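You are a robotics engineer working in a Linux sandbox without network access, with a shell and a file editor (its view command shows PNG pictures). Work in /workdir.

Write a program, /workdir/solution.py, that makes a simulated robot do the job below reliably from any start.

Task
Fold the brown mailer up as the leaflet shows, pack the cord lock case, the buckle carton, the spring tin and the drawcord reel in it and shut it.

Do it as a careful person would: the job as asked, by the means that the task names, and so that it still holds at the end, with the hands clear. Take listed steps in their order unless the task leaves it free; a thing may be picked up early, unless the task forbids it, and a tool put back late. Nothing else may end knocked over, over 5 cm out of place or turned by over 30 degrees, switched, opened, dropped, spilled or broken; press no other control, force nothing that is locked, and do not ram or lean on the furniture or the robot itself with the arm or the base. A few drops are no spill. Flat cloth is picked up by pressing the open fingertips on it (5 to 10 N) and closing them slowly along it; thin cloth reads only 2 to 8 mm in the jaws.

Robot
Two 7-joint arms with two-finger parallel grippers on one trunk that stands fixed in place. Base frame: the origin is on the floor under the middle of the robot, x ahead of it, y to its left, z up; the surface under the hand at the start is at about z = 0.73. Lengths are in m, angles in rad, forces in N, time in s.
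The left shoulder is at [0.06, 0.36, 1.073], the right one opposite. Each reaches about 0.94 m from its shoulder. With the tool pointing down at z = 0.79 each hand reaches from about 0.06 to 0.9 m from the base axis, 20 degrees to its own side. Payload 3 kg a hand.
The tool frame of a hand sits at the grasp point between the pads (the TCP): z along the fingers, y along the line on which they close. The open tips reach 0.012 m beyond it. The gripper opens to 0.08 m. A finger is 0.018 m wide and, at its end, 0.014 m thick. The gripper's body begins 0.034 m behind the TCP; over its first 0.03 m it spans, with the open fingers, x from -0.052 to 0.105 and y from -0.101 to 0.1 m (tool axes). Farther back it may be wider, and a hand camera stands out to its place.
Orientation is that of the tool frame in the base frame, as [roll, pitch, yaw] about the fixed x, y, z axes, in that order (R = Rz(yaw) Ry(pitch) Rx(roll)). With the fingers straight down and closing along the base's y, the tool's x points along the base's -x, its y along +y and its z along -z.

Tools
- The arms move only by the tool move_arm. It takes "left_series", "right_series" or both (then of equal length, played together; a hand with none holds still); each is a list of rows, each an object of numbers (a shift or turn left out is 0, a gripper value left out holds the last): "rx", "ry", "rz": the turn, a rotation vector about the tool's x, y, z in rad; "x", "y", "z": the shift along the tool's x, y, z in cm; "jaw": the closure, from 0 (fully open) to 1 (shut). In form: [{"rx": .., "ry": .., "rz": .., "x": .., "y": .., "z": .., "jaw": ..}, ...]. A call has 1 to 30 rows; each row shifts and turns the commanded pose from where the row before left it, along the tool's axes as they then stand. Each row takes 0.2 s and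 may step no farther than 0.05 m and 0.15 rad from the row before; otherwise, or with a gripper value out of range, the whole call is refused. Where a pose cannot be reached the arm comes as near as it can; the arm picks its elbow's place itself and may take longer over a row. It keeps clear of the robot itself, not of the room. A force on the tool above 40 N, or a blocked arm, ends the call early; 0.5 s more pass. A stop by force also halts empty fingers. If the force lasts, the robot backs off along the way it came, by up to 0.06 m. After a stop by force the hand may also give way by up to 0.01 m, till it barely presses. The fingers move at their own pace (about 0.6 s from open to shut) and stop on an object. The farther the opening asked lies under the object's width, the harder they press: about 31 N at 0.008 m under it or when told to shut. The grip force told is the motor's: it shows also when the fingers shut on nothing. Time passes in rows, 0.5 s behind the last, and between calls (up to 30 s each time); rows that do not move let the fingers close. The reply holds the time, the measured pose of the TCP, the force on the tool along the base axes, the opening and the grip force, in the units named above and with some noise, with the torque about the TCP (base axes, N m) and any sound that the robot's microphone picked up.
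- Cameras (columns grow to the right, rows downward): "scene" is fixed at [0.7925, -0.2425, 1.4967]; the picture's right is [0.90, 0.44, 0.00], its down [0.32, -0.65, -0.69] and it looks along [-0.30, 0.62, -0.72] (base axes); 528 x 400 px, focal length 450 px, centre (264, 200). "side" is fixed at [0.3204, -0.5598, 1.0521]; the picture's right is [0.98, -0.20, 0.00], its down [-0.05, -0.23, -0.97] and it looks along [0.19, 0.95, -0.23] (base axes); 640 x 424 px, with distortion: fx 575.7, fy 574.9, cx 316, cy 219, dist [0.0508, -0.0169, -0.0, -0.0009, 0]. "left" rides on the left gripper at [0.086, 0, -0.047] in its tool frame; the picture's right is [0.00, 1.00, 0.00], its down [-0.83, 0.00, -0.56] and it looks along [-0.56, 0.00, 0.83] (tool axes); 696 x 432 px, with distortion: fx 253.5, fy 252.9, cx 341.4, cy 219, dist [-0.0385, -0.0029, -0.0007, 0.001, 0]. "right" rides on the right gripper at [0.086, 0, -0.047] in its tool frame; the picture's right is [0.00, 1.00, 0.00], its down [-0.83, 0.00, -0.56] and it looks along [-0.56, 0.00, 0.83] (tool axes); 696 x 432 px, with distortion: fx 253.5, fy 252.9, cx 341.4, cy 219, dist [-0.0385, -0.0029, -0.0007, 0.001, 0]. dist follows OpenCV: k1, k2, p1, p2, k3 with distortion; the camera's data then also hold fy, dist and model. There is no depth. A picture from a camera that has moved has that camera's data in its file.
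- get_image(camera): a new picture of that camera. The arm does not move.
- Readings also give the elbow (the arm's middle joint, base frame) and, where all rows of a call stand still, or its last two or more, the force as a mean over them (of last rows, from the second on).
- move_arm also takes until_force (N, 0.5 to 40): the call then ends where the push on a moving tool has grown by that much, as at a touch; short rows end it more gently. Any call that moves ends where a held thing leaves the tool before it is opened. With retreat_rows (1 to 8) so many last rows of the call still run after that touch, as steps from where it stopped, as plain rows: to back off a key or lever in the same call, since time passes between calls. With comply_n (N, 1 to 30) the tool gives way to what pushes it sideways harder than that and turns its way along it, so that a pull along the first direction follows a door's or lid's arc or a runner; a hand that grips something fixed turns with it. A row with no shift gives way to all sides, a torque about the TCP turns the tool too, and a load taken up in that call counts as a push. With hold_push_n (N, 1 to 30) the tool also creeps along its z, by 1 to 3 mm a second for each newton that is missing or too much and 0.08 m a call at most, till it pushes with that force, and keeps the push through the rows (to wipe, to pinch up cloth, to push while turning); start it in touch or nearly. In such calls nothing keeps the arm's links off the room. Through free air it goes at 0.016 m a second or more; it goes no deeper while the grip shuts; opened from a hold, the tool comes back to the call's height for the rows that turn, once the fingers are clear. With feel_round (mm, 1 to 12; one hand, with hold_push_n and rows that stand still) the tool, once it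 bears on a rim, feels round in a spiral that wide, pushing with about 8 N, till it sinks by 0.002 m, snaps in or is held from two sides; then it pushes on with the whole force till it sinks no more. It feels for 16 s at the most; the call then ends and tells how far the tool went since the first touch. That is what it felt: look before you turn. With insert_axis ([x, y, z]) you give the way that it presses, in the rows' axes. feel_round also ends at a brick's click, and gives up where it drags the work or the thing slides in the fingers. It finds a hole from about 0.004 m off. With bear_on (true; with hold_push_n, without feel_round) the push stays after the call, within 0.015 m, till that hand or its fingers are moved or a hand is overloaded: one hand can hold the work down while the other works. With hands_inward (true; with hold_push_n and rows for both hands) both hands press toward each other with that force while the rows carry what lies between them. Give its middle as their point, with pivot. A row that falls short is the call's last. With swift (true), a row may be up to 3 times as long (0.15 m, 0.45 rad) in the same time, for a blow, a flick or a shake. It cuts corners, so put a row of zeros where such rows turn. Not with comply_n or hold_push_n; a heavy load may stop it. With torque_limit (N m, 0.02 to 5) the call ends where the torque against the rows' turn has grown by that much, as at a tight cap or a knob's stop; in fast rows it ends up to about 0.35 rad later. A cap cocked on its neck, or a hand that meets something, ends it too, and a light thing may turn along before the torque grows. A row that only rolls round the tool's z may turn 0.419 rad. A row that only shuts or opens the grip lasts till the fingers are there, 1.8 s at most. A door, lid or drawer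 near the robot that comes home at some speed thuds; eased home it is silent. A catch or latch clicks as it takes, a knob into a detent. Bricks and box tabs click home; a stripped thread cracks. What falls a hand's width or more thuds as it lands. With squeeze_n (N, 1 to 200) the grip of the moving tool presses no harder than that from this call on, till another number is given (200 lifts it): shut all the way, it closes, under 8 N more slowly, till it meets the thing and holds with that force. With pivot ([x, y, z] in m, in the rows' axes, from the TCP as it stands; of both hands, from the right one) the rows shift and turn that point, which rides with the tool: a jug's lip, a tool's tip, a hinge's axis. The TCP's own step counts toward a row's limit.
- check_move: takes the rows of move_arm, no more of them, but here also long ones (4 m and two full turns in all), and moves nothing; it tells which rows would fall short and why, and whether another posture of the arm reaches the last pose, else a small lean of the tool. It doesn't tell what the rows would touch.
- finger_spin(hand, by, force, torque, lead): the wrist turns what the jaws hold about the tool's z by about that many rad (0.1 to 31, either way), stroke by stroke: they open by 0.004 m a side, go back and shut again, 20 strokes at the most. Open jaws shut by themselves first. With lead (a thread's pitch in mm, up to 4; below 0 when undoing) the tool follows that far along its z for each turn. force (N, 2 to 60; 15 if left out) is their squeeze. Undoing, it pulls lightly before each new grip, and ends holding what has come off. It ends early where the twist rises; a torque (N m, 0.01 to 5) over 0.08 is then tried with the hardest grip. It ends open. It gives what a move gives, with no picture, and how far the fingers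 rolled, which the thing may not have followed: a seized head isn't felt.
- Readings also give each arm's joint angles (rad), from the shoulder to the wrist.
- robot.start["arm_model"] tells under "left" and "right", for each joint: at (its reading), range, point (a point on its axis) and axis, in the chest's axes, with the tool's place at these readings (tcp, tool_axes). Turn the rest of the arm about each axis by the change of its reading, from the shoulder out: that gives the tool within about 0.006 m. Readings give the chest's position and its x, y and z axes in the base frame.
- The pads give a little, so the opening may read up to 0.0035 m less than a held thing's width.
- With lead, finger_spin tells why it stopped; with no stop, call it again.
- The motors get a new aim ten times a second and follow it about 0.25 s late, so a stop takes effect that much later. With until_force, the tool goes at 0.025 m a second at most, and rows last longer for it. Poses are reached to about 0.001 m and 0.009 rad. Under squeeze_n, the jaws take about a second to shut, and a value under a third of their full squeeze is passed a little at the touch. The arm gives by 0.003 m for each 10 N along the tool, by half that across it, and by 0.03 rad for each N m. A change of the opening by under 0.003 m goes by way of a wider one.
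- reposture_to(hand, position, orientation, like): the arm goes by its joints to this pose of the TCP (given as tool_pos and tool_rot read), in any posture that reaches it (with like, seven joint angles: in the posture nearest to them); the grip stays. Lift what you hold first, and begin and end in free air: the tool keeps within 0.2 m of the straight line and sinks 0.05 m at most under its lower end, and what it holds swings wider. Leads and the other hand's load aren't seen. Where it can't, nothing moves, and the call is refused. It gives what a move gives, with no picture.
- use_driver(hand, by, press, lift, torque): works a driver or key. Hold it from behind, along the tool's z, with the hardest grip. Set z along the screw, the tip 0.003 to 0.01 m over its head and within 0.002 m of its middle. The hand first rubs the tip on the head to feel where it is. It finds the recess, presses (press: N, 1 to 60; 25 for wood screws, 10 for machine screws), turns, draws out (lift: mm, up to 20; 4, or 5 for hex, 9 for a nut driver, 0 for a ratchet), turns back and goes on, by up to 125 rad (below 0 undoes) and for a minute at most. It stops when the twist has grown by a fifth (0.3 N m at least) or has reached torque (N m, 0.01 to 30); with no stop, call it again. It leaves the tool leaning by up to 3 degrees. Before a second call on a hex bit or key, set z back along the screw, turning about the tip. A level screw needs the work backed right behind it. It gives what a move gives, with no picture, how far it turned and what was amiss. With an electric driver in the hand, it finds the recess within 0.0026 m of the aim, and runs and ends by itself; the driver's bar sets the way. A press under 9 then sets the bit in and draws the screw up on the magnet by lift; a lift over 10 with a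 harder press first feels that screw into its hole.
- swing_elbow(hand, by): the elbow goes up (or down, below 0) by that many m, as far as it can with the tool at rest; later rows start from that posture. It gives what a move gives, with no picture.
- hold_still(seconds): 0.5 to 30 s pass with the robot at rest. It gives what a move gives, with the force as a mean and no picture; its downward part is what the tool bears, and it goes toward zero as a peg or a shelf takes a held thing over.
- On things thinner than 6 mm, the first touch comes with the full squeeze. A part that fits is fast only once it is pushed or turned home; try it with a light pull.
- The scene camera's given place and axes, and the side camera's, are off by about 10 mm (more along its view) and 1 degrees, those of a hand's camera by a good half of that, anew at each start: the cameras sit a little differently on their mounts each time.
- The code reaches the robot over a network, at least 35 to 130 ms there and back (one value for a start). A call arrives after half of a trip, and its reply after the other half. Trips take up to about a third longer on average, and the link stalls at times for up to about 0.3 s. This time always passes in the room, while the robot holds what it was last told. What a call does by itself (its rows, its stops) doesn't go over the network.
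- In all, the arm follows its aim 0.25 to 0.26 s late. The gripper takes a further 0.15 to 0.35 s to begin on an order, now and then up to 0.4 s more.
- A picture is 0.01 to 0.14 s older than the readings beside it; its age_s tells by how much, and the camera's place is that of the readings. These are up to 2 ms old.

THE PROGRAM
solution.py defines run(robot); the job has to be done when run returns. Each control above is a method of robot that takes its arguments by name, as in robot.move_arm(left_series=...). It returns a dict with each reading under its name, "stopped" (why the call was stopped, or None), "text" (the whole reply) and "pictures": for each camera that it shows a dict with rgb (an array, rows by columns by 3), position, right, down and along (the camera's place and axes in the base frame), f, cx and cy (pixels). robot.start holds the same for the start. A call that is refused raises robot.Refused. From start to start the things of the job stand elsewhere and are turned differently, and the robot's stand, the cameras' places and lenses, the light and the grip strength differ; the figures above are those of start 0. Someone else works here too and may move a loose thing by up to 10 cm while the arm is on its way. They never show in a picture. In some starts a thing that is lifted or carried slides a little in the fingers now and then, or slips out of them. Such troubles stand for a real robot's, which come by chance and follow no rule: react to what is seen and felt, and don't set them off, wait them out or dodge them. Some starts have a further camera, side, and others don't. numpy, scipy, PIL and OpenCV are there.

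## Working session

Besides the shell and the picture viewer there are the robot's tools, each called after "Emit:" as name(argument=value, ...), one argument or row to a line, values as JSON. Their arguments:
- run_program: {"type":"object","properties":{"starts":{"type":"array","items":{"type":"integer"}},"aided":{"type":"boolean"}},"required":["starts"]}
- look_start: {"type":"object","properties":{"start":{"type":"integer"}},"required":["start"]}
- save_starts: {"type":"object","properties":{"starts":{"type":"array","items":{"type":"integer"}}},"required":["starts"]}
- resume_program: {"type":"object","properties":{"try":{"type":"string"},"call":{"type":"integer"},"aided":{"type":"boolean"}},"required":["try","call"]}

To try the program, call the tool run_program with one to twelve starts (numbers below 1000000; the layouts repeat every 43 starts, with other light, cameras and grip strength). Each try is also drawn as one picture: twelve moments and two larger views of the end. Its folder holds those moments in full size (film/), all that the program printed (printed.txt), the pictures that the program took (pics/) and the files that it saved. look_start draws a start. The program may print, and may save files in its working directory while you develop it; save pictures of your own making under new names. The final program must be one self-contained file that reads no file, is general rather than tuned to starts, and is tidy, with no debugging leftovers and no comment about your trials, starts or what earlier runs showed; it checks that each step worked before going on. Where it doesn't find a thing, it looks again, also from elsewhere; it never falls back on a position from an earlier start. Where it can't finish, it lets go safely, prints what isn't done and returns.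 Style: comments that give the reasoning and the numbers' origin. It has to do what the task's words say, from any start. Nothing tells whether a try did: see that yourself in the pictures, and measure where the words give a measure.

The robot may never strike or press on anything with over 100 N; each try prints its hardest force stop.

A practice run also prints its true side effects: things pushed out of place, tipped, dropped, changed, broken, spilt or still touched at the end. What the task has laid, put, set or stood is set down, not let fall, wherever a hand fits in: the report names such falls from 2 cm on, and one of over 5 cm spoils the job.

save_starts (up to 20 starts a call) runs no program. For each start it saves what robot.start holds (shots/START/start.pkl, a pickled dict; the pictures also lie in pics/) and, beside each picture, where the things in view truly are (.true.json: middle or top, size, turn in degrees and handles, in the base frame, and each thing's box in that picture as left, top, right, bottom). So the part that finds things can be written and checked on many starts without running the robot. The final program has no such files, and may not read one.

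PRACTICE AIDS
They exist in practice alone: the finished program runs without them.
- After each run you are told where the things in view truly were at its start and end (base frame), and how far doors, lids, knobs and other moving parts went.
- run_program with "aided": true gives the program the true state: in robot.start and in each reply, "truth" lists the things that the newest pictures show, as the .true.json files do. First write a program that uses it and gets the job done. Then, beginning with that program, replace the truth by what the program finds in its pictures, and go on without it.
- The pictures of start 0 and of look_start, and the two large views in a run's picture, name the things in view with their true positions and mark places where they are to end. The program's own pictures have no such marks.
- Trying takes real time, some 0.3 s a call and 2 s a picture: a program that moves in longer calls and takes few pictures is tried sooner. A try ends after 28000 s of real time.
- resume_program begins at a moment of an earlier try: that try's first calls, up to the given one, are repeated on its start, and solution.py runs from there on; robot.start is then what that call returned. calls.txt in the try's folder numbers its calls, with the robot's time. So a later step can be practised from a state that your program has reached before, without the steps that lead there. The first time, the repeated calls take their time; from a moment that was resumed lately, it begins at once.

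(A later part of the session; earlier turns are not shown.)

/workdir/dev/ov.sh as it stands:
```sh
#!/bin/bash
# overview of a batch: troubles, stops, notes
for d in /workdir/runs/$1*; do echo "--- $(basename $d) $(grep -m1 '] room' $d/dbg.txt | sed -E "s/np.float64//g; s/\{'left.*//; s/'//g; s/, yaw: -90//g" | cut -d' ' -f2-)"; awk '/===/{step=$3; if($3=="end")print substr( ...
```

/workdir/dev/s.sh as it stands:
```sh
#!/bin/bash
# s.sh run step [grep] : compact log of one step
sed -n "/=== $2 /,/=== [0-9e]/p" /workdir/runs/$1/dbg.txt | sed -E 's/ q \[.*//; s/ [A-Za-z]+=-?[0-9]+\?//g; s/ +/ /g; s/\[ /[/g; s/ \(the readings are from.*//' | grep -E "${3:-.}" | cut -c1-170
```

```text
truly, at the end (base frame, m): brown mailer middle [0.48, 0.078, 0.731], turned -92.0 degrees; cord lock case middle [0.51, 0.1, 0.744], turned 88.0 degrees; brown mailer inside top [0.484, 0.078, 0.733], turned -92.0 degrees; buckle carton middle [0.459, 0.038, 0.743], turned -91.0 degrees; spring tin middle [0.508, 0.034, 0.743], turned 31.0 degrees; drawcord reel middle [0.457, 0.111, 0.743], turned -34.0 degrees; brown mailer right wall top middle [0.478, -0.012, 0.79], turned to 85.8 degrees (shut 90.0, open 0.0); brown mailer left wall top middle [0.482, 0.168, 0.79], turned to 88.5 degrees (shut 90.0, open 0.0); brown mailer right lid wing middle [0.484, -0.002, 0.767], turned to 94.6 degrees (shut 90.0, open 0.0); brown mailer right outer wall middle [0.477, -0.015, 0.761], turned to 89.5 degrees (shut 90.0, open 0.0); brown mailer left lid wing middle [0.488, 0.158, 0.767], turned to 94.5 degrees (shut 90.0, open 0.0); brown mailer right inner wall middle [0.478, -0.008, 0.762], turned to 93.5 degrees (shut 90.0, open 0.0); brown mailer right back ear middle [0.511, -0.013, 0.761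], turned to 89.4 degrees (shut 90.0, open 0.0); brown mailer left outer wall middle [0.483, 0.172, 0.761], turned to 89.5 degrees (shut 90.0, open 0.0); brown mailer right front ear middle [0.446, -0.011, 0.759], turned to 89.5 degrees (shut 90.0, open 0.0); brown mailer left inner wall middle [0.482, 0.165, 0.761], turned to 90.8 degrees (shut 90.0, open 0.0)
truly, parts that move: brown mailer right outer wall turns from 90 (shut) to 0 (open) degrees: -0 at the start, -0 to 91.2 on the way, 89.5 at the end; brown mailer right back ear turns from 90 (shut) to 0 (open) degrees: 0 at the start, 0 to 146.1 on the way, 89.4 at the end; brown mailer right wall top turns from 90 (shut) to 0 (open) degrees: 0 at the start, -0.5 to 97.6 on the way, 85.8 at the end; brown mailer back wall turns from 90 (shut) to 0 (open) degrees: -0 at the start, -0 to 91.3 on the way, 85.2 at the end; brown mailer right inner wall turns from 90 (shut) to 0 (open) degrees: 0 at the start, 0 to 105.1 on the way, 93.5 at the end; brown mailer right front ear turns from 90 (shut) to 0 (open) degrees: -0 at the start, -0 to 92.7 on the way, 89.5 at the end; brown mailer front wall turns from 90 (shut) to 0 (open) degrees: 0 at the start, 0 to 123.5 on the way, 89.2 at the end; brown mailer right lid wing turns from 90 (shut) to 0 (open) degrees: 0 at the start, -1.6 to 172 on the way, 94.6 at the end
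[375] === end t=744 real 519 rO=90 rbe=89 rP=86 B=85? rI=94

start 118: the program ran to its end; ended at 706 s after 363 calls; force stops 0; side effects: none; picture: runs/074_start118/film.png
truly, at the start (base frame, m): brown mailer middle [0.492, 0.031, 0.731], turned -87.0 degrees; cord lock case middle [0.503, 0.357, 0.741], turned 1.0 degrees; brown mailer inside top [0.496, 0.031, 0.733], turned -87.0 degrees; buckle carton middle [0.627, 0.461, 0.74], turned 169.0 degrees; spring tin middle [0.719, 0.369, 0.74], turned -40.0 degrees; drawcord reel middle [0.644, 0.325, 0.74], turned 139.0 degrees; brown mailer right outer wall middle [0.498, -0.091, 0.731], turned to -0.0 degrees (shut 90.0, open 0.0); brown mailer right wall top middle [0.499, -0.123, 0.731], turned to 0.0 degrees (shut 90.0, open 0.0); brown mailer right front ear middle [0.414, -0.087, 0.731], turned to -0.0 degrees (shut 90.0, open 0.0); brown mailer right back ear middle [0.581, -0.079, 0.731], turned to 0.0 degrees (shut 90.0, open 0.0); brown mailer front wall middle [0.408, 0.027, 0.731], turned to 0.0 degrees (shut 90.0, open 0.0); brown mailer right inner wall middle [0.501, -0.155, 0.731], turned to 0.0 degrees (shut 90.0, open 0.0); brown mailer back wall middle [0.577, 0.035, 0.731], turned to -0.0 degrees (shut 90.0, open 0.0); brown mailer right lid wing middle [0.665, -0.064, 0.731], turned to 0.0 degrees (shut 90.0, open 0.0); brown mailer left inner wall middle [0.484, 0.218, 0.731], turned to 0.0 degrees (shut 90.0, open 0.0); liner ring middle [0.525, -0.265, 0.75], turned -90.0 degrees
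truly, at the end (base frame, m): brown mailer middle [0.474, 0.041, 0.731], turned -91.0 degrees; cord lock case middle [0.505, 0.065, 0.744], turned -91.0 degrees; brown mailer inside top [0.478, 0.041, 0.733], turned -91.0 degrees; buckle carton middle [0.45, 0.003, 0.743], turned 89.0 degrees; spring tin middle [0.5, -0.002, 0.743], turned 52.0 degrees; drawcord reel middle [0.452, 0.075, 0.743], turned -133.0 degrees; brown mailer left wall top middle [0.476, 0.131, 0.79], turned to 87.1 degrees (shut 90.0, open 0.0); brown mailer right wall top middle [0.472, -0.049, 0.789], turned to 92.3 degrees (shut 90.0, open 0.0); brown mailer left lid wing middle [0.476, 0.122, 0.768], turned to 92.8 degrees (shut 90.0, open 0.0); brown mailer left outer wall middle [0.476, 0.135, 0.761], turned to 89.5 degrees (shut 90.0, open 0.0); brown mailer left inner wall middle [0.476, 0.128, 0.761], turned to 92.2 degrees (shut 90.0, open 0.0); brown mailer left front ear middle [0.444, 0.132, 0.76], turned to 89.5 degrees (shut 90.0, open 0.0); brown mailer left back ear middle [0.507, 0.131, 0.759], turned to 89.5 degrees (shut 90.0, open 0.0); brown mailer right lid wing middle [0.472, -0.039, 0.768], turned to 94.8 degrees (shut 90.0, open 0.0); brown mailer right outer wall middle [0.472, -0.052, 0.761], turned to 89.5 degrees (shut 90.0, open 0.0); brown mailer right inner wall middle [0.472, -0.045, 0.761], turned to 87.0 degrees (shut 90.0, open 0.0)
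truly, parts that move: brown mailer right outer wall turns from 90 (shut) to 0 (open) degrees: -0 at the start, -0.1 to 92.3 on the way, 89.5 at the end; brown mailer right wall top turns from 90 (shut) to 0 (open) degrees: 0 at the start, -0.5 to 98.2 on the way, 92.3 at the end; brown mailer right front ear turns from 90 (shut) to 0 (open) degrees: -0 at the start, -0 to 95.2 on the way, 89.5 at the end; brown mailer right back ear turns from 90 (shut) to 0 (open) degrees: 0 at the start, 0 to 140.4 on the way, 89.5 at the end; brown mailer front wall turns from 90 (shut) to 0 (open) degrees: 0 at the start, 0 to 125 on the way, 88.8 at the end; brown mailer right inner wall turns from 90 (shut) to 0 (open) degrees: 0 at the start, 0 to 109.1 on the way, 87 at the end; brown mailer back wall turns from 90 (shut) to 0 (open) degrees: -0 at the start, -0.1 to 91.3 on the way, 90.8 at the end; brown mailer right lid wing turns from 90 (shut) to 0 (open) degrees: 0 at the start, -0.8 to 172 on the way, 94.8 at the end
[363] === end t=706 real 500 rO=90 rP=92 rfe=90? rbe=90? F=8

start 119: the program ran to its end; ended at 699 s after 356 calls; force stops 0; side effects: none; picture: runs/074_start119/film.png
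truly, at the start (base frame, m): brown mailer middle [0.571, 0.129, 0.731], turned -99.0 degrees; cord lock case middle [0.45, 0.462, 0.741], turned 117.0 degrees; brown mailer inside top [0.575, 0.128, 0.733], turned -99.0 degrees; buckle carton middle [0.74, 0.52, 0.74], turned -62.0 degrees; spring tin middle [0.596, 0.581, 0.74], turned -74.0 degrees; drawcord reel middle [0.556, 0.419, 0.74], turned -71.0 degrees; brown mailer right front ear middle [0.471, 0.028, 0.731], turned to -0.0 degrees (shut 90.0, open 0.0); brown mailer right outer wall middle [0.552, 0.007, 0.731], turned to -0.0 degrees (shut 90.0, open 0.0); brown mailer front wall middle [0.488, 0.141, 0.731], turned to 0.0 degrees (shut 90.0, open 0.0); brown mailer right wall top middle [0.548, -0.025, 0.731], turned to 0.0 degrees (shut 90.0, open 0.0); brown mailer right inner wall middle [0.543, -0.056, 0.731], turned to 0.0 degrees (shut 90.0, open 0.0); brown mailer right back ear middle [0.636, 0.003, 0.731], turned to 0.0 degrees (shut 90.0, open 0.0); brown mailer back wall middle [0.655, 0.116, 0.731], turned to -0.0 degrees (shut 90.0, open 0.0); liner ring middle [0.525, -0.165, 0.75], turned -90.0 degrees; brown mailer left front ear middle [0.506, 0.254, 0.731], turned to -0.0 degrees (shut 90.0, open 0.0); brown mailer left outer wall middle [0.589, 0.25, 0.731], turned to -0.0 degrees (shut 90.0, open 0.0)
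truly, at the end (base frame, m): brown mailer middle [0.48, 0.135, 0.731], turned -89.0 degrees; cord lock case middle [0.508, 0.16, 0.744], turned 91.0 degrees; brown mailer inside top [0.484, 0.135, 0.733], turned -89.0 degrees; buckle carton middle [0.458, 0.095, 0.743], turned 92.0 degrees; spring tin middle [0.509, 0.095, 0.743], turned -160.0 degrees; drawcord reel middle [0.455, 0.168, 0.743], turned -40.0 degrees; brown mailer left wall top middle [0.478, 0.226, 0.79], turned to 87.9 degrees (shut 90.0, open 0.0); brown mailer right wall top middle [0.482, 0.045, 0.79], turned to 84.6 degrees (shut 90.0, open 0.0); brown mailer left lid wing middle [0.484, 0.216, 0.767], turned to 93.6 degrees (shut 90.0, open 0.0); brown mailer left outer wall middle [0.478, 0.229, 0.761], turned to 89.5 degrees (shut 90.0, open 0.0); brown mailer right lid wing middle [0.489, 0.055, 0.767], turned to 93.5 degrees (shut 90.0, open 0.0); brown mailer left inner wall middle [0.478, 0.222, 0.761], turned to 91.4 degrees (shut 90.0, open 0.0); brown mailer left back ear middle [0.511, 0.226, 0.761], turned to 89.4 degrees (shut 90.0, open 0.0); brown mailer right outer wall middle [0.483, 0.042, 0.761], turned to 89.5 degrees (shut 90.0, open 0.0); brown mailer right inner wall middle [0.482, 0.049, 0.762], turned to 94.6 degrees (shut 90.0, open 0.0); brown mailer left front ear middle [0.446, 0.225, 0.759], turned to 89.5 degrees (shut 90.0, open 0.0)
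truly, parts that move: brown mailer right front ear turns from 90 (shut) to 0 (open) degrees: -0 at the start, -0 to 97.9 on the way, 89.5 at the end; brown mailer right outer wall turns from 90 (shut) to 0 (open) degrees: -0 at the start, -0 to 93.6 on the way, 89.5 at the end; brown mailer front wall turns from 90 (shut) to 0 (open) degrees: 0 at the start, 0 to 124.6 on the way, 89.3 at the end; brown mailer right wall top turns from 90 (shut) to 0 (open) degrees: 0 at the start, -0.4 to 93.9 on the way, 84.6 at the end; brown mailer right inner wall turns from 90 (shut) to 0 (open) degrees: 0 at the start, 0 to 110 on the way, 94.6 at the end; brown mailer right back ear turns from 90 (shut) to 0 (open) degrees: 0 at the start, 0 to 145.1 on the way, 89.5 at the end; brown mailer back wall turns from 90 (shut) to 0 (open) degrees: -0 at the start, -0 to 91.3 on the way, 85 at the end; brown mailer left front ear turns from 90 (shut) to 0 (open) degrees: -0 at the start, -0.2 to 90 on the way, 89.5 at the end
[356] === end t=699 real 498 rfe=90? rO=90 F=89? rP=85 rI=95

start 120: the program ran to its end; ended at 800 s after 411 calls; force stops 0; side effects: none; picture: runs/074_start120/film.png
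truly, at the start (base frame, m): brown mailer middle [0.552, 0.15, 0.731], turned -81.0 degrees; cord lock case middle [0.715, 0.408, 0.741], turned 179.0 degrees; brown mailer inside top [0.556, 0.151, 0.733], turned -81.0 degrees; buckle carton middle [0.834, 0.501, 0.74], turned 147.0 degrees; spring tin middle [0.464, 0.41, 0.74], turned 83.0 degrees; drawcord reel middle [0.63, 0.496, 0.74], turned -167.0 degrees; brown mailer right back ear middle [0.651, 0.05, 0.731], turned to 0.0 degrees (shut 90.0, open 0.0); brown mailer right wall top middle [0.575, -0.003, 0.731], turned to 0.0 degrees (shut 90.0, open 0.0); brown mailer right outer wall middle [0.57, 0.029, 0.731], turned to -0.0 degrees (shut 90.0, open 0.0); brown mailer right inner wall middle [0.579, -0.034, 0.731], turned to 0.0 degrees (shut 90.0, open 0.0); brown mailer right lid wing middle [0.734, 0.073, 0.731], turned to 0.0 degrees (shut 90.0, open 0.0); brown mailer back wall middle [0.636, 0.163, 0.731], turned to -0.0 degrees (shut 90.0, open 0.0); brown mailer right front ear middle [0.487, 0.025, 0.731], turned to -0.0 degrees (shut 90.0, open 0.0); brown mailer lid middle [0.717, 0.175, 0.731], turned to -0.0 degrees (shut 90.0, open 0.0); brown mailer front wall middle [0.469, 0.138, 0.731], turned to 0.0 degrees (shut 90.0, open 0.0); liner ring middle [0.575, -0.215, 0.75], turned -90.0 degrees
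truly, at the end (base frame, m): brown mailer middle [0.536, 0.078, 0.731], turned -92.0 degrees; cord lock case middle [0.567, 0.099, 0.744], turned 88.0 degrees; brown mailer inside top [0.54, 0.078, 0.733], turned -92.0 degrees; buckle carton middle [0.512, 0.039, 0.743], turned 88.0 degrees; spring tin middle [0.563, 0.035, 0.743], turned 32.0 degrees; drawcord reel middle [0.514, 0.112, 0.743], turned 117.0 degrees; brown mailer right wall top middle [0.534, -0.012, 0.789], turned to 93.3 degrees (shut 90.0, open 0.0); brown mailer left wall top middle [0.539, 0.168, 0.79], turned to 88.0 degrees (shut 90.0, open 0.0); brown mailer right lid wing middle [0.538, -0.002, 0.768], turned to 97.3 degrees (shut 90.0, open 0.0); brown mailer right outer wall middle [0.533, -0.016, 0.761], turned to 89.5 degrees (shut 90.0, open 0.0); brown mailer left lid wing middle [0.543, 0.158, 0.768], turned to 93.1 degrees (shut 90.0, open 0.0); brown mailer left outer wall middle [0.539, 0.171, 0.761], turned to 89.5 degrees (shut 90.0, open 0.0); brown mailer right inner wall middle [0.534, -0.009, 0.761], turned to 85.9 degrees (shut 90.0, open 0.0); brown mailer right back ear middle [0.566, -0.013, 0.761], turned to 89.5 degrees (shut 90.0, open 0.0); brown mailer right front ear middle [0.502, -0.011, 0.759], turned to 89.5 degrees (shut 90.0, open 0.0); brown mailer left inner wall middle [0.539, 0.164, 0.761], turned to 91.3 degrees (shut 90.0, open 0.0)
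truly, parts that move: brown mailer right back ear turns from 90 (shut) to 0 (open) degrees: 0 at the start, 0 to 141.2 on the way, 89.5 at the end; brown mailer right wall top turns from 90 (shut) to 0 (open) degrees: 0 at the start, -0.5 to 94 on the way, 93.3 at the end; brown mailer right outer wall turns from 90 (shut) to 0 (open) degrees: -0 at the start, -0 to 93.5 on the way, 89.5 at the end; brown mailer right inner wall turns from 90 (shut) to 0 (open) degrees: 0 at the start, 0 to 109.2 on the way, 85.9 at the end; brown mailer right lid wing turns from 90 (shut) to 0 (open) degrees: 0 at the start, 0 to 172 on the way, 97.3 at the end; brown mailer back wall turns from 90 (shut) to 0 (open) degrees: -0 at the start, -0.1 to 91.3 on the way, 86.5 at the end; brown mailer right front ear turns from 90 (shut) to 0 (open) degrees: -0 at the start, -0 to 97.6 on the way, 89.5 at the end; brown mailer lid turns from 90 (shut) to 0 (open) degrees: -0 at the start, -1.2 to 93.9 on the way, 93.9 at the end
[411] === end t=799 real 530 rbe=90 rP=93 rO=90 rI=86 rW=97

start 121: the program ran to its end; ended at 841 s after 458 calls; force stops 0; side effects: none; picture: runs/074_start121/film.png
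truly, at the start (base frame, m): brown mailer middle [0.527, 0.053, 0.731], turned -159.0 degrees; cord lock case middle [0.5, 0.227, 0.741], turned -84.0 degrees; brown mailer inside top [0.528, 0.049, 0.733], turned -159.0 degrees; buckle carton middle [0.573, 0.252, 0.74], turned -70.0 degrees; spring tin middle [0.682, 0.376, 0.74], turned -75.0 degrees; drawcord reel middle [0.66, 0.48, 0.74], turned -85.0 degrees; brown mailer left back ear middle [0.663, 0.017, 0.731], turned to 0.0 degrees (shut 90.0, open 0.0); brown mailer back wall middle [0.557, -0.026, 0.731], turned to -0.0 degrees (shut 90.0, open 0.0); brown mailer left outer wall middle [0.641, 0.097, 0.731], turned to -0.0 degrees (shut 90.0, open 0.0); brown mailer left wall top middle [0.671, 0.109, 0.731], turned to 0.0 degrees (shut 90.0, open 0.0); brown mailer left lid wing middle [0.683, -0.067, 0.731], turned to 0.0 degrees (shut 90.0, open 0.0); brown mailer lid middle [0.587, -0.103, 0.731], turned to -0.0 degrees (shut 90.0, open 0.0); brown mailer left inner wall middle [0.701, 0.12, 0.731], turned to 0.0 degrees (shut 90.0, open 0.0); brown mailer left front ear middle [0.603, 0.172, 0.731], turned to -0.0 degrees (shut 90.0, open 0.0); brown mailer front wall middle [0.496, 0.132, 0.731], turned to 0.0 degrees (shut 90.0, open 0.0); brown mailer right back ear middle [0.45, -0.066, 0.731], turned to 0.0 degrees (shut 90.0, open 0.0)
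truly, at the end (base frame, m): brown mailer middle [0.476, 0.032, 0.731], turned -92.0 degrees; cord lock case middle [0.506, 0.053, 0.744], turned 88.0 degrees; brown mailer inside top [0.48, 0.032, 0.733], turned -92.0 degrees; buckle carton middle [0.454, -0.005, 0.743], turned 88.0 degrees; spring tin middle [0.501, -0.012, 0.743], turned -97.0 degrees; drawcord reel middle [0.455, 0.065, 0.743], turned -176.0 degrees; brown mailer right wall top middle [0.473, -0.058, 0.789], turned to 93.2 degrees (shut 90.0, open 0.0); brown mailer left wall top middle [0.479, 0.122, 0.789], turned to 94.9 degrees (shut 90.0, open 0.0); brown mailer right lid wing middle [0.479, -0.049, 0.767], turned to 94.4 degrees (shut 90.0, open 0.0); brown mailer left lid wing middle [0.483, 0.111, 0.767], turned to 95.8 degrees (shut 90.0, open 0.0); brown mailer right outer wall middle [0.473, -0.062, 0.761], turned to 89.5 degrees (shut 90.0, open 0.0); brown mailer left outer wall middle [0.479, 0.125, 0.761], turned to 89.5 degrees (shut 90.0, open 0.0); brown mailer right back ear middle [0.506, -0.059, 0.761], turned to 89.5 degrees (shut 90.0, open 0.0); brown mailer right inner wall middle [0.474, -0.055, 0.761], turned to 86.0 degrees (shut 90.0, open 0.0); brown mailer left inner wall middle [0.479, 0.119, 0.76], turned to 85.3 degrees (shut 90.0, open 0.0); brown mailer left back ear middle [0.512, 0.121, 0.761], turned to 89.5 degrees (shut 90.0, open 0.0)
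truly, parts that move: brown mailer left back ear turns from 90 (shut) to 0 (open) degrees: 0 at the start, -0.1 to 147.4 on the way, 89.5 at the end; brown mailer back wall turns from 90 (shut) to 0 (open) degrees: -0 at the start, -0 to 91.3 on the way, 86.3 at the end; brown mailer left outer wall turns from 90 (shut) to 0 (open) degrees: -0 at the start, -0 to 90.4 on the way, 89.5 at the end; brown mailer left wall top turns from 90 (shut) to 0 (open) degrees: 0 at the start, 0 to 95 on the way, 94.9 at the end; brown mailer left lid wing turns from 90 (shut) to 0 (open) degrees: 0 at the start, -1.5 to 172 on the way, 95.8 at the end; brown mailer lid turns from 90 (shut) to 0 (open) degrees: -0 at the start, -2 to 94.7 on the way, 94.7 at the end; brown mailer left inner wall turns from 90 (shut) to 0 (open) degrees: 0 at the start, 0 to 109.9 on the way, 85.3 at the end; brown mailer left front ear turns from 90 (shut) to 0 (open) degrees: -0 at the start, -0.3 to 90 on the way, 89.5 at the end
[458] === end t=841 real 554 lbe=90 B=86? lO=90 lP=95 lW=96

start 122: the program ran to its end; ended at 688 s after 352 calls; force stops 1, the hardest at 40 N; side effects: none; picture: runs/074_start122/film.png
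truly, at the start (base frame, m): brown mailer middle [0.588, 0.097, 0.731], turned -178.0 degrees; cord lock case middle [0.736, 0.363, 0.741], turned -5.0 degrees; brown mailer inside top [0.588, 0.093, 0.733], turned -178.0 degrees; buckle carton middle [0.549, 0.342, 0.74], turned -51.0 degrees; spring tin middle [0.674, 0.283, 0.74], turned 129.0 degrees; drawcord reel middle [0.654, 0.428, 0.74], turned 4.0 degrees; brown mailer left lid wing middle [0.698, -0.067, 0.731], turned to 0.0 degrees (shut 90.0, open 0.0); brown mailer left back ear middle [0.706, 0.019, 0.731], turned to 0.0 degrees (shut 90.0, open 0.0); brown mailer lid middle [0.595, -0.07, 0.731], turned to -0.0 degrees (shut 90.0, open 0.0); brown mailer back wall middle [0.592, 0.012, 0.731], turned to -0.0 degrees (shut 90.0, open 0.0); brown mailer tuck flap middle [0.598, -0.149, 0.731], turned to -0.0 degrees (shut 90.0, open 0.0); brown mailer left outer wall middle [0.71, 0.102, 0.731], turned to -0.0 degrees (shut 90.0, open 0.0); brown mailer left wall top middle [0.743, 0.103, 0.731], turned to 0.0 degrees (shut 90.0, open 0.0); brown mailer right lid wing middle [0.492, -0.075, 0.731], turned to 0.0 degrees (shut 90.0, open 0.0); brown mailer left inner wall middle [0.774, 0.105, 0.731], turned to 0.0 degrees (shut 90.0, open 0.0); brown mailer right back ear middle [0.477, 0.009, 0.731], turned to 0.0 degrees (shut 90.0, open 0.0)
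truly, at the end (base frame, m): brown mailer middle [0.485, 0.036, 0.731], turned -89.0 degrees; cord lock case middle [0.515, 0.059, 0.744], turned 91.0 degrees; brown mailer inside top [0.489, 0.036, 0.733], turned -89.0 degrees; buckle carton middle [0.465, -0.006, 0.743], turned 91.0 degrees; spring tin middle [0.514, -0.008, 0.743], turned -166.0 degrees; drawcord reel middle [0.46, 0.068, 0.743], turned -56.0 degrees; brown mailer left wall top middle [0.484, 0.126, 0.79], turned to 87.3 degrees (shut 90.0, open 0.0); brown mailer right wall top middle [0.487, -0.054, 0.789], turned to 92.7 degrees (shut 90.0, open 0.0); brown mailer left lid wing middle [0.487, 0.117, 0.767], turned to 93.6 degrees (shut 90.0, open 0.0); brown mailer left outer wall middle [0.483, 0.13, 0.761], turned to 89.5 degrees (shut 90.0, open 0.0); brown mailer left inner wall middle [0.484, 0.122, 0.761], turned to 92.0 degrees (shut 90.0, open 0.0); brown mailer left back ear middle [0.516, 0.127, 0.76], turned to 89.5 degrees (shut 90.0, open 0.0); brown mailer left front ear middle [0.452, 0.126, 0.76], turned to 89.5 degrees (shut 90.0, open 0.0); brown mailer right outer wall middle [0.487, -0.057, 0.761], turned to 89.5 degrees (shut 90.0, open 0.0); brown mailer right lid wing middle [0.491, -0.044, 0.767], turned to 95.3 degrees (shut 90.0, open 0.0); brown mailer right inner wall middle [0.487, -0.05, 0.761], turned to 86.6 degrees (shut 90.0, open 0.0)
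truly, parts that move: brown mailer left lid wing turns from 90 (shut) to 0 (open) degrees: 0 at the start, -3.4 to 172 on the way, 93.6 at the end; brown mailer left back ear turns from 90 (shut) to 0 (open) degrees: 0 at the start, -0.1 to 147.2 on the way, 89.5 at the end; brown mailer lid turns from 90 (shut) to 0 (open) degrees: -0 at the start, -0.4 to 94 on the way, 94 at the end; brown mailer back wall turns from 90 (shut) to 0 (open) degrees: -0 at the start, -0.1 to 91.3 on the way, 87.7 at the end; brown mailer tuck flap turns from 90 (shut) to 0 (open) degrees: -0 at the start, -2.3 to 111.8 on the way, 85.1 at the end; brown mailer left outer wall turns from 90 (shut) to 0 (open) degrees: -0 at the start, -0 to 90.5 on the way, 89.5 at the end; brown mailer left wall top turns from 90 (shut) to 0 (open) degrees: 0 at the start, 0 to 89.1 on the way, 87.3 at the end; brown mailer right lid wing turns from 90 (shut) to 0 (open) degrees: 0 at the start, -1 to 172 on the way, 95.3 at the end
[352] === end t=688 real 486 lW=94 lbe=90 L=94? B=88? T=85?

start 123: the program ran to its end; ended at 694 s after 359 calls; force stops 0; side effects: none; picture: runs/074_start123/film.png
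truly, at the start (base frame, m): brown mailer middle [0.55, 0.13, 0.731], turned -69.0 degrees; cord lock case middle [0.598, 0.534, 0.741], turned -162.0 degrees; brown mailer inside top [0.554, 0.131, 0.733], turned -69.0 degrees; buckle carton middle [0.697, 0.503, 0.74], turned 7.0 degrees; spring tin middle [0.605, 0.403, 0.74], turned -105.0 degrees; drawcord reel middle [0.474, 0.512, 0.74], turned 123.0 degrees; brown mailer right front ear middle [0.514, -0.007, 0.731], turned to -0.0 degrees (shut 90.0, open 0.0); brown mailer front wall middle [0.472, 0.099, 0.731], turned to 0.0 degrees (shut 90.0, open 0.0); brown mailer right outer wall middle [0.595, 0.016, 0.731], turned to -0.0 degrees (shut 90.0, open 0.0); brown mailer right wall top middle [0.607, -0.014, 0.731], turned to 0.0 degrees (shut 90.0, open 0.0); brown mailer left inner wall middle [0.482, 0.304, 0.731], turned to 0.0 degrees (shut 90.0, open 0.0); brown mailer right inner wall middle [0.618, -0.044, 0.731], turned to 0.0 degrees (shut 90.0, open 0.0); liner ring middle [0.525, -0.165, 0.75], turned -90.0 degrees; brown mailer left wall top middle [0.493, 0.274, 0.731], turned to 0.0 degrees (shut 90.0, open 0.0); brown mailer right back ear middle [0.669, 0.054, 0.731], turned to 0.0 degrees (shut 90.0, open 0.0); brown mailer left front ear middle [0.431, 0.206, 0.731], turned to -0.0 degrees (shut 90.0, open 0.0)
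truly, at the end (base frame, m): brown mailer middle [0.484, 0.137, 0.731], turned -89.0 degrees; cord lock case middle [0.512, 0.159, 0.744], turned 91.0 degrees; brown mailer inside top [0.488, 0.137, 0.733], turned -89.0 degrees; buckle carton middle [0.462, 0.095, 0.743], turned 91.0 degrees; spring tin middle [0.512, 0.093, 0.743], turned -6.0 degrees; drawcord reel middle [0.458, 0.169, 0.743], turned 119.0 degrees; brown mailer left wall top middle [0.483, 0.227, 0.79], turned to 89.2 degrees (shut 90.0, open 0.0); brown mailer right wall top middle [0.485, 0.047, 0.789], turned to 93.1 degrees (shut 90.0, open 0.0); brown mailer left lid wing middle [0.488, 0.217, 0.768], turned to 96.1 degrees (shut 90.0, open 0.0); brown mailer left outer wall middle [0.483, 0.23, 0.761], turned to 89.5 degrees (shut 90.0, open 0.0); brown mailer left inner wall middle [0.483, 0.223, 0.761], turned to 90.0 degrees (shut 90.0, open 0.0); brown mailer left back ear middle [0.516, 0.227, 0.761], turned to 89.4 degrees (shut 90.0, open 0.0); brown mailer right lid wing middle [0.49, 0.057, 0.768], turned to 95.9 degrees (shut 90.0, open 0.0); brown mailer left front ear middle [0.451, 0.226, 0.76], turned to 89.5 degrees (shut 90.0, open 0.0); brown mailer right outer wall middle [0.485, 0.043, 0.761], turned to 89.5 degrees (shut 90.0, open 0.0); brown mailer right inner wall middle [0.485, 0.05, 0.761], turned to 86.2 degrees (shut 90.0, open 0.0)
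truly, parts that move: brown mailer right front ear turns from 90 (shut) to 0 (open) degrees: -0 at the start, -0 to 96.2 on the way, 89.5 at the end; brown mailer front wall turns from 90 (shut) to 0 (open) degrees: 0 at the start, 0 to 123.7 on the way, 88.8 at the end; brown mailer right outer wall turns from 90 (shut) to 0 (open) degrees: -0 at the start, -0 to 93 on the way, 89.5 at the end; brown mailer right wall top turns from 90 (shut) to 0 (open) degrees: 0 at the start, -0.4 to 94.8 on the way, 93.1 at the end; brown mailer left inner wall turns from 90 (shut) to 0 (open) degrees: 0 at the start, 0 to 102.8 on the way, 90 at the end; brown mailer right inner wall turns from 90 (shut) to 0 (open) degrees: 0 at the start, 0 to 111.4 on the way, 86.2 at the end; brown mailer left wall top turns from 90 (shut) to 0 (open) degrees: 0 at the start, 0 to 89.2 on the way, 89.2 at the end; brown mailer right back ear turns from 90 (shut) to 0 (open) degrees: 0 at the start, -8.5 to 131.1 on the way, 89.5 at the end
[359] === end t=694 real 512 rfe=90? F=89? rO=90 rP=93 lI=90
```

```bash
cd /workdir; dev/ov.sh 074
```

```text
--- 074_start112 room 304.0 552.0 762.0 {x: 420, y: 32.0} {x: 490, y: 32.0} 
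  7: [188] STOP stopped in row 1 (right hand): the held thing left the tool
  8: [226] STOP stopped in row 1 (left hand): the held thing left the tool
  12: [292] STOP stopped in row 13 (left hand): the held thing left the tool
  12: packing the drawcord reel: stopped in row 13 (left hand): the held thing left the tool
[390] === end t=724 real 524 rO=90 rP=87 rbe=90? rI=92 rfe=90? B=90? F=89? rW=94 L=92? lI=92 lbe=90 lO=90 lW=97 lP=87 lfe=90 T=88? M(1,-1,1) y-0 t0
--- 074_start113 room 256.0 600.0 688.0 {x: (353.0), y: 80.0} {x: (488.0), y: 80.0} 
  2: [51] STOP stopped in row 26 (left hand): the force on the tool passed its limit at 40 N 
  2: raising the front wall: stopped in row 26 (left hand): the force on the tool passed its limit at 40 N 
  3: bending the back crease: the mailer does not look as it should
  3: bending the back crease: the mailer does not look as it should
  3: bending the back crease: the mailer does not look as it should
  3: bending the back crease: the mailer does not look as it should
  3: bending the back crease: the mailer does not look as it should
  3: bending the back crease: the mailer does not look as it should
  3: Not done: bending the back crease
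[169] === end t=268 real 168 F=57 M(-1,-0,2) y0 t0
--- 074_start114 room 354.0 552.0 794.0 {x: 420, y: 32.0} {x: 490, y: 32.0} 
  7: [192] STOP stopped in row 1 (right hand): the held thing left the tool
[354] === end t=690 real 503 rO=90 rbe=90? rP=92 rI=88? B=88? rfe=90 rW=95 F=89? L=93? lbe=90 lO=90 lP=87 lfe=90 lI=92 lW=95 T=86? M(0,-1,1) y0 t0
--- 074_start115 room 354.0 552.0 836.0 {x: 420, y: 32.0} {x: 490, y: 32.0} 
  4: [96] STOP stopped in row 2 (right hand): the force on the tool passed its limit at 40 N 
[387] === end t=715 real 509 L=96? B=85? lW=94 T=83? lbe=89? rW=93 rbe=89 lO=90 lP=85 rO=90 F=89? rfe=90 rP=93 rI=86 lfe=90? lI=94 M(0,-0,1) y0 t0
--- 074_start116 room 256.0 602.0 680.0 {x: (341.0), y: 82.0} {x: (476.0), y: 82.0} 
  7: [199] STOP stopped in row 1 (right hand): the held thing left the tool
  8: [228] STOP stopped in row 2 (left hand): the held thing left the tool
  8: [232] STOP stopped in row 1 (left hand): the held thing left the tool
[364] === end t=703 real 508 F=89? lW=95 lI=91 lbe=90 lfe=90 rfe=90 lP=88 lO=90 rO=90 B=89? L=93? rbe=90? T=87? rW=95 rP=93 rI=86? M(1,-0,1) y-0 t0
--- 074_start117 room 354.0 602.0 844.0 {x: 420, y: 82.0} {x: 490, y: 82.0} 
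  14: bending the left wing: the left wing stands at 73 degrees
[375] === end t=744 real 519 rO=90 rbe=89 rP=86 B=85? rI=94 rfe=90 F=89? rW=95 L=96? lbe=89? lO=90 lP=88 lfe=90? lI=91 T=83? lW=94 M(1,-0,1) y-1 t0
--- 074_start118 room 354.0 552.0 812.0 {x: 420, y: 32.0} {x: 490, y: 32.0} 
  7: [199] STOP stopped in row 1 (right hand): the held thing left the tool
  8: [228] STOP stopped in row 2 (left hand): the held thing left the tool
  8: [234] STOP stopped in row 2 (left hand): the held thing left the tool
[363] === end t=706 real 500 rO=90 rP=92 rfe=90? rbe=90? F=89? rI=87 B=91? rW=95 lI=92 lO=90 lbe=90 lP=87 lfe=90 lW=93 L=90? T=90? M(0,-0,1) y0 t0
--- 074_start119 room 354.0 652.0 842.0 {x: 420, y: 132.0} {x: 490, y: 132.0} 
  7: [191] STOP stopped in row 1 (right hand): the held thing left the tool
  7: [193] STOP stopped in row 1 (right hand): the held thing left the tool
  8: [224] STOP stopped in row 1 (left hand): the held thing left the tool
[356] === end t=699 real 498 rfe=90? rO=90 F=89? rP=85 rI=95 rbe=90? B=85? lfe=90 lO=90 lP=88 lI=91 lbe=89 rW=94 L=96? lW=94 T=82? M(1,-1,1) y-1 t0
--- 074_start120 room 402.0 600.0 902.0 {x: 437.0, y: 80.0} {x: 537.0, y: 80.0} 
  8: [229] STOP stopped in row 3 (left hand): the held thing left the tool
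  11: [274] STOP stopped in row 9 (left hand): the held thing left the tool
  11: packing the buckle carton: stopped in row 9 (left hand): the held thing left the tool
  12: packing the drawcord reel: the drawcord reel is not in the jaws
  12: packing the drawcord reel: the left arm cannot reach
[411] === end t=799 real 530 rbe=90 rP=93 rO=90 rI=86 rW=97 B=86? rfe=90 L=94? F=90? lfe=90? lO=90 lP=88 lbe=89? lI=91 lW=93 T=85? M(1,-2,1) y-0 t0
--- 074_start121 room 306.0 552.0 780.0 {x: 420, y: 32.0} {x: 490, y: 32.0} 
  1: making room: the buckle carton is not in the jaws
  9: [291] STOP stopped in row 19 (left hand): the held thing left the tool
  9: packing the spring tin: stopped in row 19 (left hand): the held thing left the tool
  9: [318] STOP stopped in row 7 (left hand): the held thing left the tool
  9: packing the spring tin: stopped in row 7 (left hand): the held thing left the tool
  9: [332] NOTE ['the left forearm leant on something, up to 34 N']
  9: [332] STOP stopped (left hand): the arm was blocked (forearm on something outside)
  9: packing the spring tin: stopped (left hand): the arm was blocked (forearm on something outside)
  9: [333] NOTE ['the left wrist leant on something, up to 28 N']
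  9: [333] STOP stopped in row 7 (left hand): the arm was blocked
  9: [334] NOTE ['the left wrist leant on something, up to 9 N']
[458] === end t=841 real 554 lbe=90 B=86? lO=90 lP=95 lW=96 L=95? lI=85 lfe=90? F=89? rbe=90 rO=90 rfe=90? rP=93 rW=94 T=84? rI=86 M(-1,-1,1) y-1 t0
--- 074_start122 room 354.0 550.0 850.0 {x: 420, y: 30.0} {x: 490, y: 30.0} 
  2: [22] STOP stopped in row 1 (right hand): the force on the tool passed its limit at 40 N 
  7: [189] STOP stopped in row 1 (right hand): the held thing left the tool
  8: [220] STOP stopped in row 1 (left hand): the held thing left the tool
[352] === end t=688 real 486 lW=94 lbe=90 L=94? B=88? T=85? lO=90 lP=87 rW=95 lI=92 rbe=90? rO=90 rP=93 rfe=90? F=89? rI=87 lfe=90 M(-0,-2,1) y-0 t0
--- 074_start123 room 356.0 650.0 850.0 {x: 420, y: 130.0} {x: 491.0, y: 130.0} 
  7: [189] STOP stopped in row 1 (right hand): the held thing left the tool
  7: [196] STOP stopped in row 2 (right hand): the held thing left the tool
  8: [229] STOP stopped in row 1 (left hand): the held thing left the tool
[359] === end t=694 real 512 rfe=90? F=89? rO=90 rP=93 lI=90 rI=86 lP=89 rbe=90? lfe=90 lO=90 lbe=89 B=86? lW=96 L=95? rW=96 T=84? M(-0,-1,1) y0 t0
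```

```bash
cd /workdir; grep -E "LOOK|===|room" runs/074_start113/dbg.txt | cut -c1-250; dev/s.sh 074_start113 2 | tail -32; ls runs/074_start113/pics | tail -30
```

```text
[0] === 0 finding the things t=0 real 0
[14] room 256.0 600.0 688.0 {'x': np.float64(353.0), 'y': 80.0, 'yaw': -90} {'x': np.float64(488.0), 'y': 80.0, 'yaw': -90} {'left': array([-4.8, -1.4,  5.5,  0.3,  0.4, -0.1]), 'right': array([-4.5,  1.3, -8.7, -0.8,  0.3,  0.2])}
[14] LOOK  0.00 err(-0.5,0.1) -0.3 
[14] === 1 making room t=24 real 21
[36] === 2 raising the front wall t=62 real 38
[38] LOOK r 0.90 err(-1.5,-0.1) -0.1 
[47] LOOK l 1.00 err(0.1,0.5) -0.4 
[59] LOOK lr 1.00 err(0.1,0.4) -0.4 F1(+0)
[61] LOOK r 0.98 err(-0.8,-0.7) -0.2 F-2(-3)
[69] LOOK l 1.00 err(-0.2,1.1) -0.3 
[81] LOOK l 1.00 err(0.1,0.3) -0.5 F55(-3)
[84] === 3 bending the back crease t=152 real 98
[86] LOOK r 0.99 err(-2.4,-0.4) -0.4 
[94] LOOK r 0.99 err(-1.6,0.4) 0.0 F58(+1)
[97] LOOK l 0.90 err(0.9,-0.9) -0.0 F54(-4)
[102] LOOK r 0.07 err(0.9,-0.9) -0.0 F54(-4)
[108] LOOK lr 0.98 err(0.8,0.2) 0.3 F60(+3)
[110] LOOK l 0.95 err(0.4,-1.2) 0.0 F53(-4)
[115] LOOK r 0.08 err(0.4,-1.2) 0.0 F53(-4)
[121] LOOK lr 0.98 err(0.8,0.1) 0.2 F60(+3)
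[123] LOOK l 0.94 err(0.5,-1.2) 0.0 F53(-4)
[128] LOOK r 0.05 err(0.5,-1.2) 0.0 F53(-4)
[134] LOOK lr 0.97 err(1.3,0.1) 0.4 F59(+2)
[136] LOOK l 0.95 err(1.3,-1.0) 0.3 F53(-4)
[141] LOOK r 0.05 err(1.3,-1.0) 0.3 F53(-4)
[147] LOOK lr 0.98 err(1.5,0.3) 0.4 F60(+3)
[149] LOOK l 0.93 err(1.0,-1.2) 0.2 F54(-3)
[154] LOOK r 0.04 err(1.0,-1.2) 0.2 F54(-3)
[160] LOOK lr 0.98 err(1.0,0.6) -0.3 F60(+3)
[162] LOOK l 0.94 err(1.0,-0.5) -0.5 F53(-4)
[167] LOOK r 0.05 err(1.0,-0.5) -0.5 F53(-4)
[169] === end t=268 real 168 F=57 M(-1,-0,2) y0 t0
raising the front wall: stopped in row 26 (left hand): the force on the tool passed its limit at 40 N
[52] release:997 l [-44 -143 87] e [0.8 -1.1 -2.2] F [-0. -0.2 -0.4] w 49.9 | M(-4,3,2) y-1 t0
[53] let_go:1014 l [-44 -143 200] e [-0.4 -1.6 -1.7] F [-0.6 -0.1 -0.3] w 49.9 | M(-5,4,1) y-1 t0
[54] release:997 r [-37 66 87] e [2.6 -1.4 1.1] F [-0.4 0.4 -0.5] w 80.1 | M(-4,4,1) y-1 t0
[55] let_go:1014 r [-37 66 200] e [1.5 0.5 -0.3] F [0.7 0. -1.1] w 80.1 | M(-4,4,1) y-1 t0
[56] swing l cost 0.3 [0.3 -0.3 -0.1 2.5 -0. 1. -1.4] 
[57] swing r cost 0.4 [0.6 -0.2 -0.1 2.3 -0. 1. -1. ] 
[59] LOOK lr 1.00 err(0.1,0.4) -0.4 F1(+0)
[60] swing r cost 1.0 [0.5 0.5 0.3 1.8 -0.2 0.9 -1.2] 
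[61] LOOK r 0.98 err(-0.8,-0.7) -0.2 F-2(-3)
[62] approach:979 r [-35 40 50] e [0.7 -1.8 1.9] F [-0.9 -0.4 0.7] w 80.1 | M(1,1,1) y0 t0
[63] raise_front:1437 r [-35 40 23] e [1.1 -2. 0.7] F [-1. 0.3 0.1] w 80.1 | M(1,1,1) y0 t0
[64] raise_front:1438 r [-35 40 14] e [-0.1 -0.3 3.8] F [1.6 0.5 5.3] w 80.1 | M(1,1,1) y0 t0
[65] press:763 r [-35 40 9] e [-0.5 -0.4 8.6] F [5.8 -0.4 17. ] w 80.1 | M(1,1,1) y0 t0
[66] press:763 r [-35 40 6] e [-0.7 -0.4 11.8] F [8.7 -0.1 23.4] w 80.1 | M(0,-0,1) y0 t0
[67] raise_front:1441 r [-35 38 6] e [-0.7 1. 11.8] F [9.3 1.7 26.7] w 80.1 | M(0,-0,1) y0 t0
[68] swing l cost 14.5 [0.7 -0.3 -0.5 2.8 -0.2 0.6 -0.5] 
[69] LOOK l 1.00 err(-0.2,1.1) -0.3 
[70] approach:979 l [-35 -135 33] e [-0.7 -2.4 0.2] F [-0.2 -0.8 -0.3] w 0.0 | M(0,-1,1) y0 t0
[71] lift_edge:1394 l [-35 -132 17] e [0.1 -1.4 0. ] F [0.5 -0.4 -0.2] w 0.0 | M(0,-1,1) y0 t0
[72] lift_edge:1395 l [-35 -121 13] e [-0.9 -3.6 0. ] F [-0.8 -8.5 1.2] w 0.0 | M(-1,-1,1) y0 t0
[74] lift_edge:1402 l [-35 -117 18] e [-0.6 -5.2 -1. ] F [-2.2 -14.2 -0.6] w 0.0 | F=12 M(-2,1,2) y0 t0
[75] lift_edge:1404 l [-35 -92 54] e [-0.1 -1.5 -1.1] F [0.9 -3.4 0.1] w 0.0 | F=60 M(-2,3,2) y0 t0
[76] lift_edge:1405 l [-35 -136 29] e [0.3 -0.6 0.7] F [0.5 0. -1.1] w 0.0 | F=28 M(-3,2,1) y0 t0
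[77] raise_front:1446 l [-35 -58 47] e [-0.4 -1.6 -0.2] F [0.1 -4. -0.6] w 0.0 | F=103 M(-3,2,2) y0 t0
[79] raise_front:1448 l [-35 -143 50] e [0.3 -0.6 -0.2] F [0.2 -0.3 -0.8] w 0.0 | F=57 M(-3,2,1) y0 t0
[80] raise_front:1449 l [-35 -143 200] e [-1.8 -0.6 -0.5] F [-0.1 0.4 0.2] w 0.0 | F=57 M(-3,2,1) y0 t0
[81] LOOK l 1.00 err(0.1,0.3) -0.5 F55(-3)
[82] swing l cost 0.2 [-0.3 -0.8 0. 2.2 0. 1.7 -0.3] 
[83] release:997 r [-35 64 75] e [0.8 0.3 -0.2] F [-0.1 -0.6 0.2] w 80.1 | F=57 M(-2,2,2) y0 t0
[84] raise_front:1453 r [-35 64 200] e [-0.2 1.3 0.9] F [0.4 -0.3 0.6] w 80.1 | F=57 M(-2,2,2) y0 t0
[84] === 3 bending the back crease t=152 real 98
147_right.json
147_right.png
150_left.json
150_left.png
155_right.json
155_right.png
161_left.json
161_left.png
162_right.json
162_right.png
164_left.json
164_left.png
170_right.json
170_right.png
175_left.json
175_left.png
176_right.json
176_right.png
179_left.json
179_left.png
184_right.json
184_right.png
190_left.json
190_left.png
191_right.json
191_right.png
193_left.json
193_left.png
198_right.json
198_right.png
```

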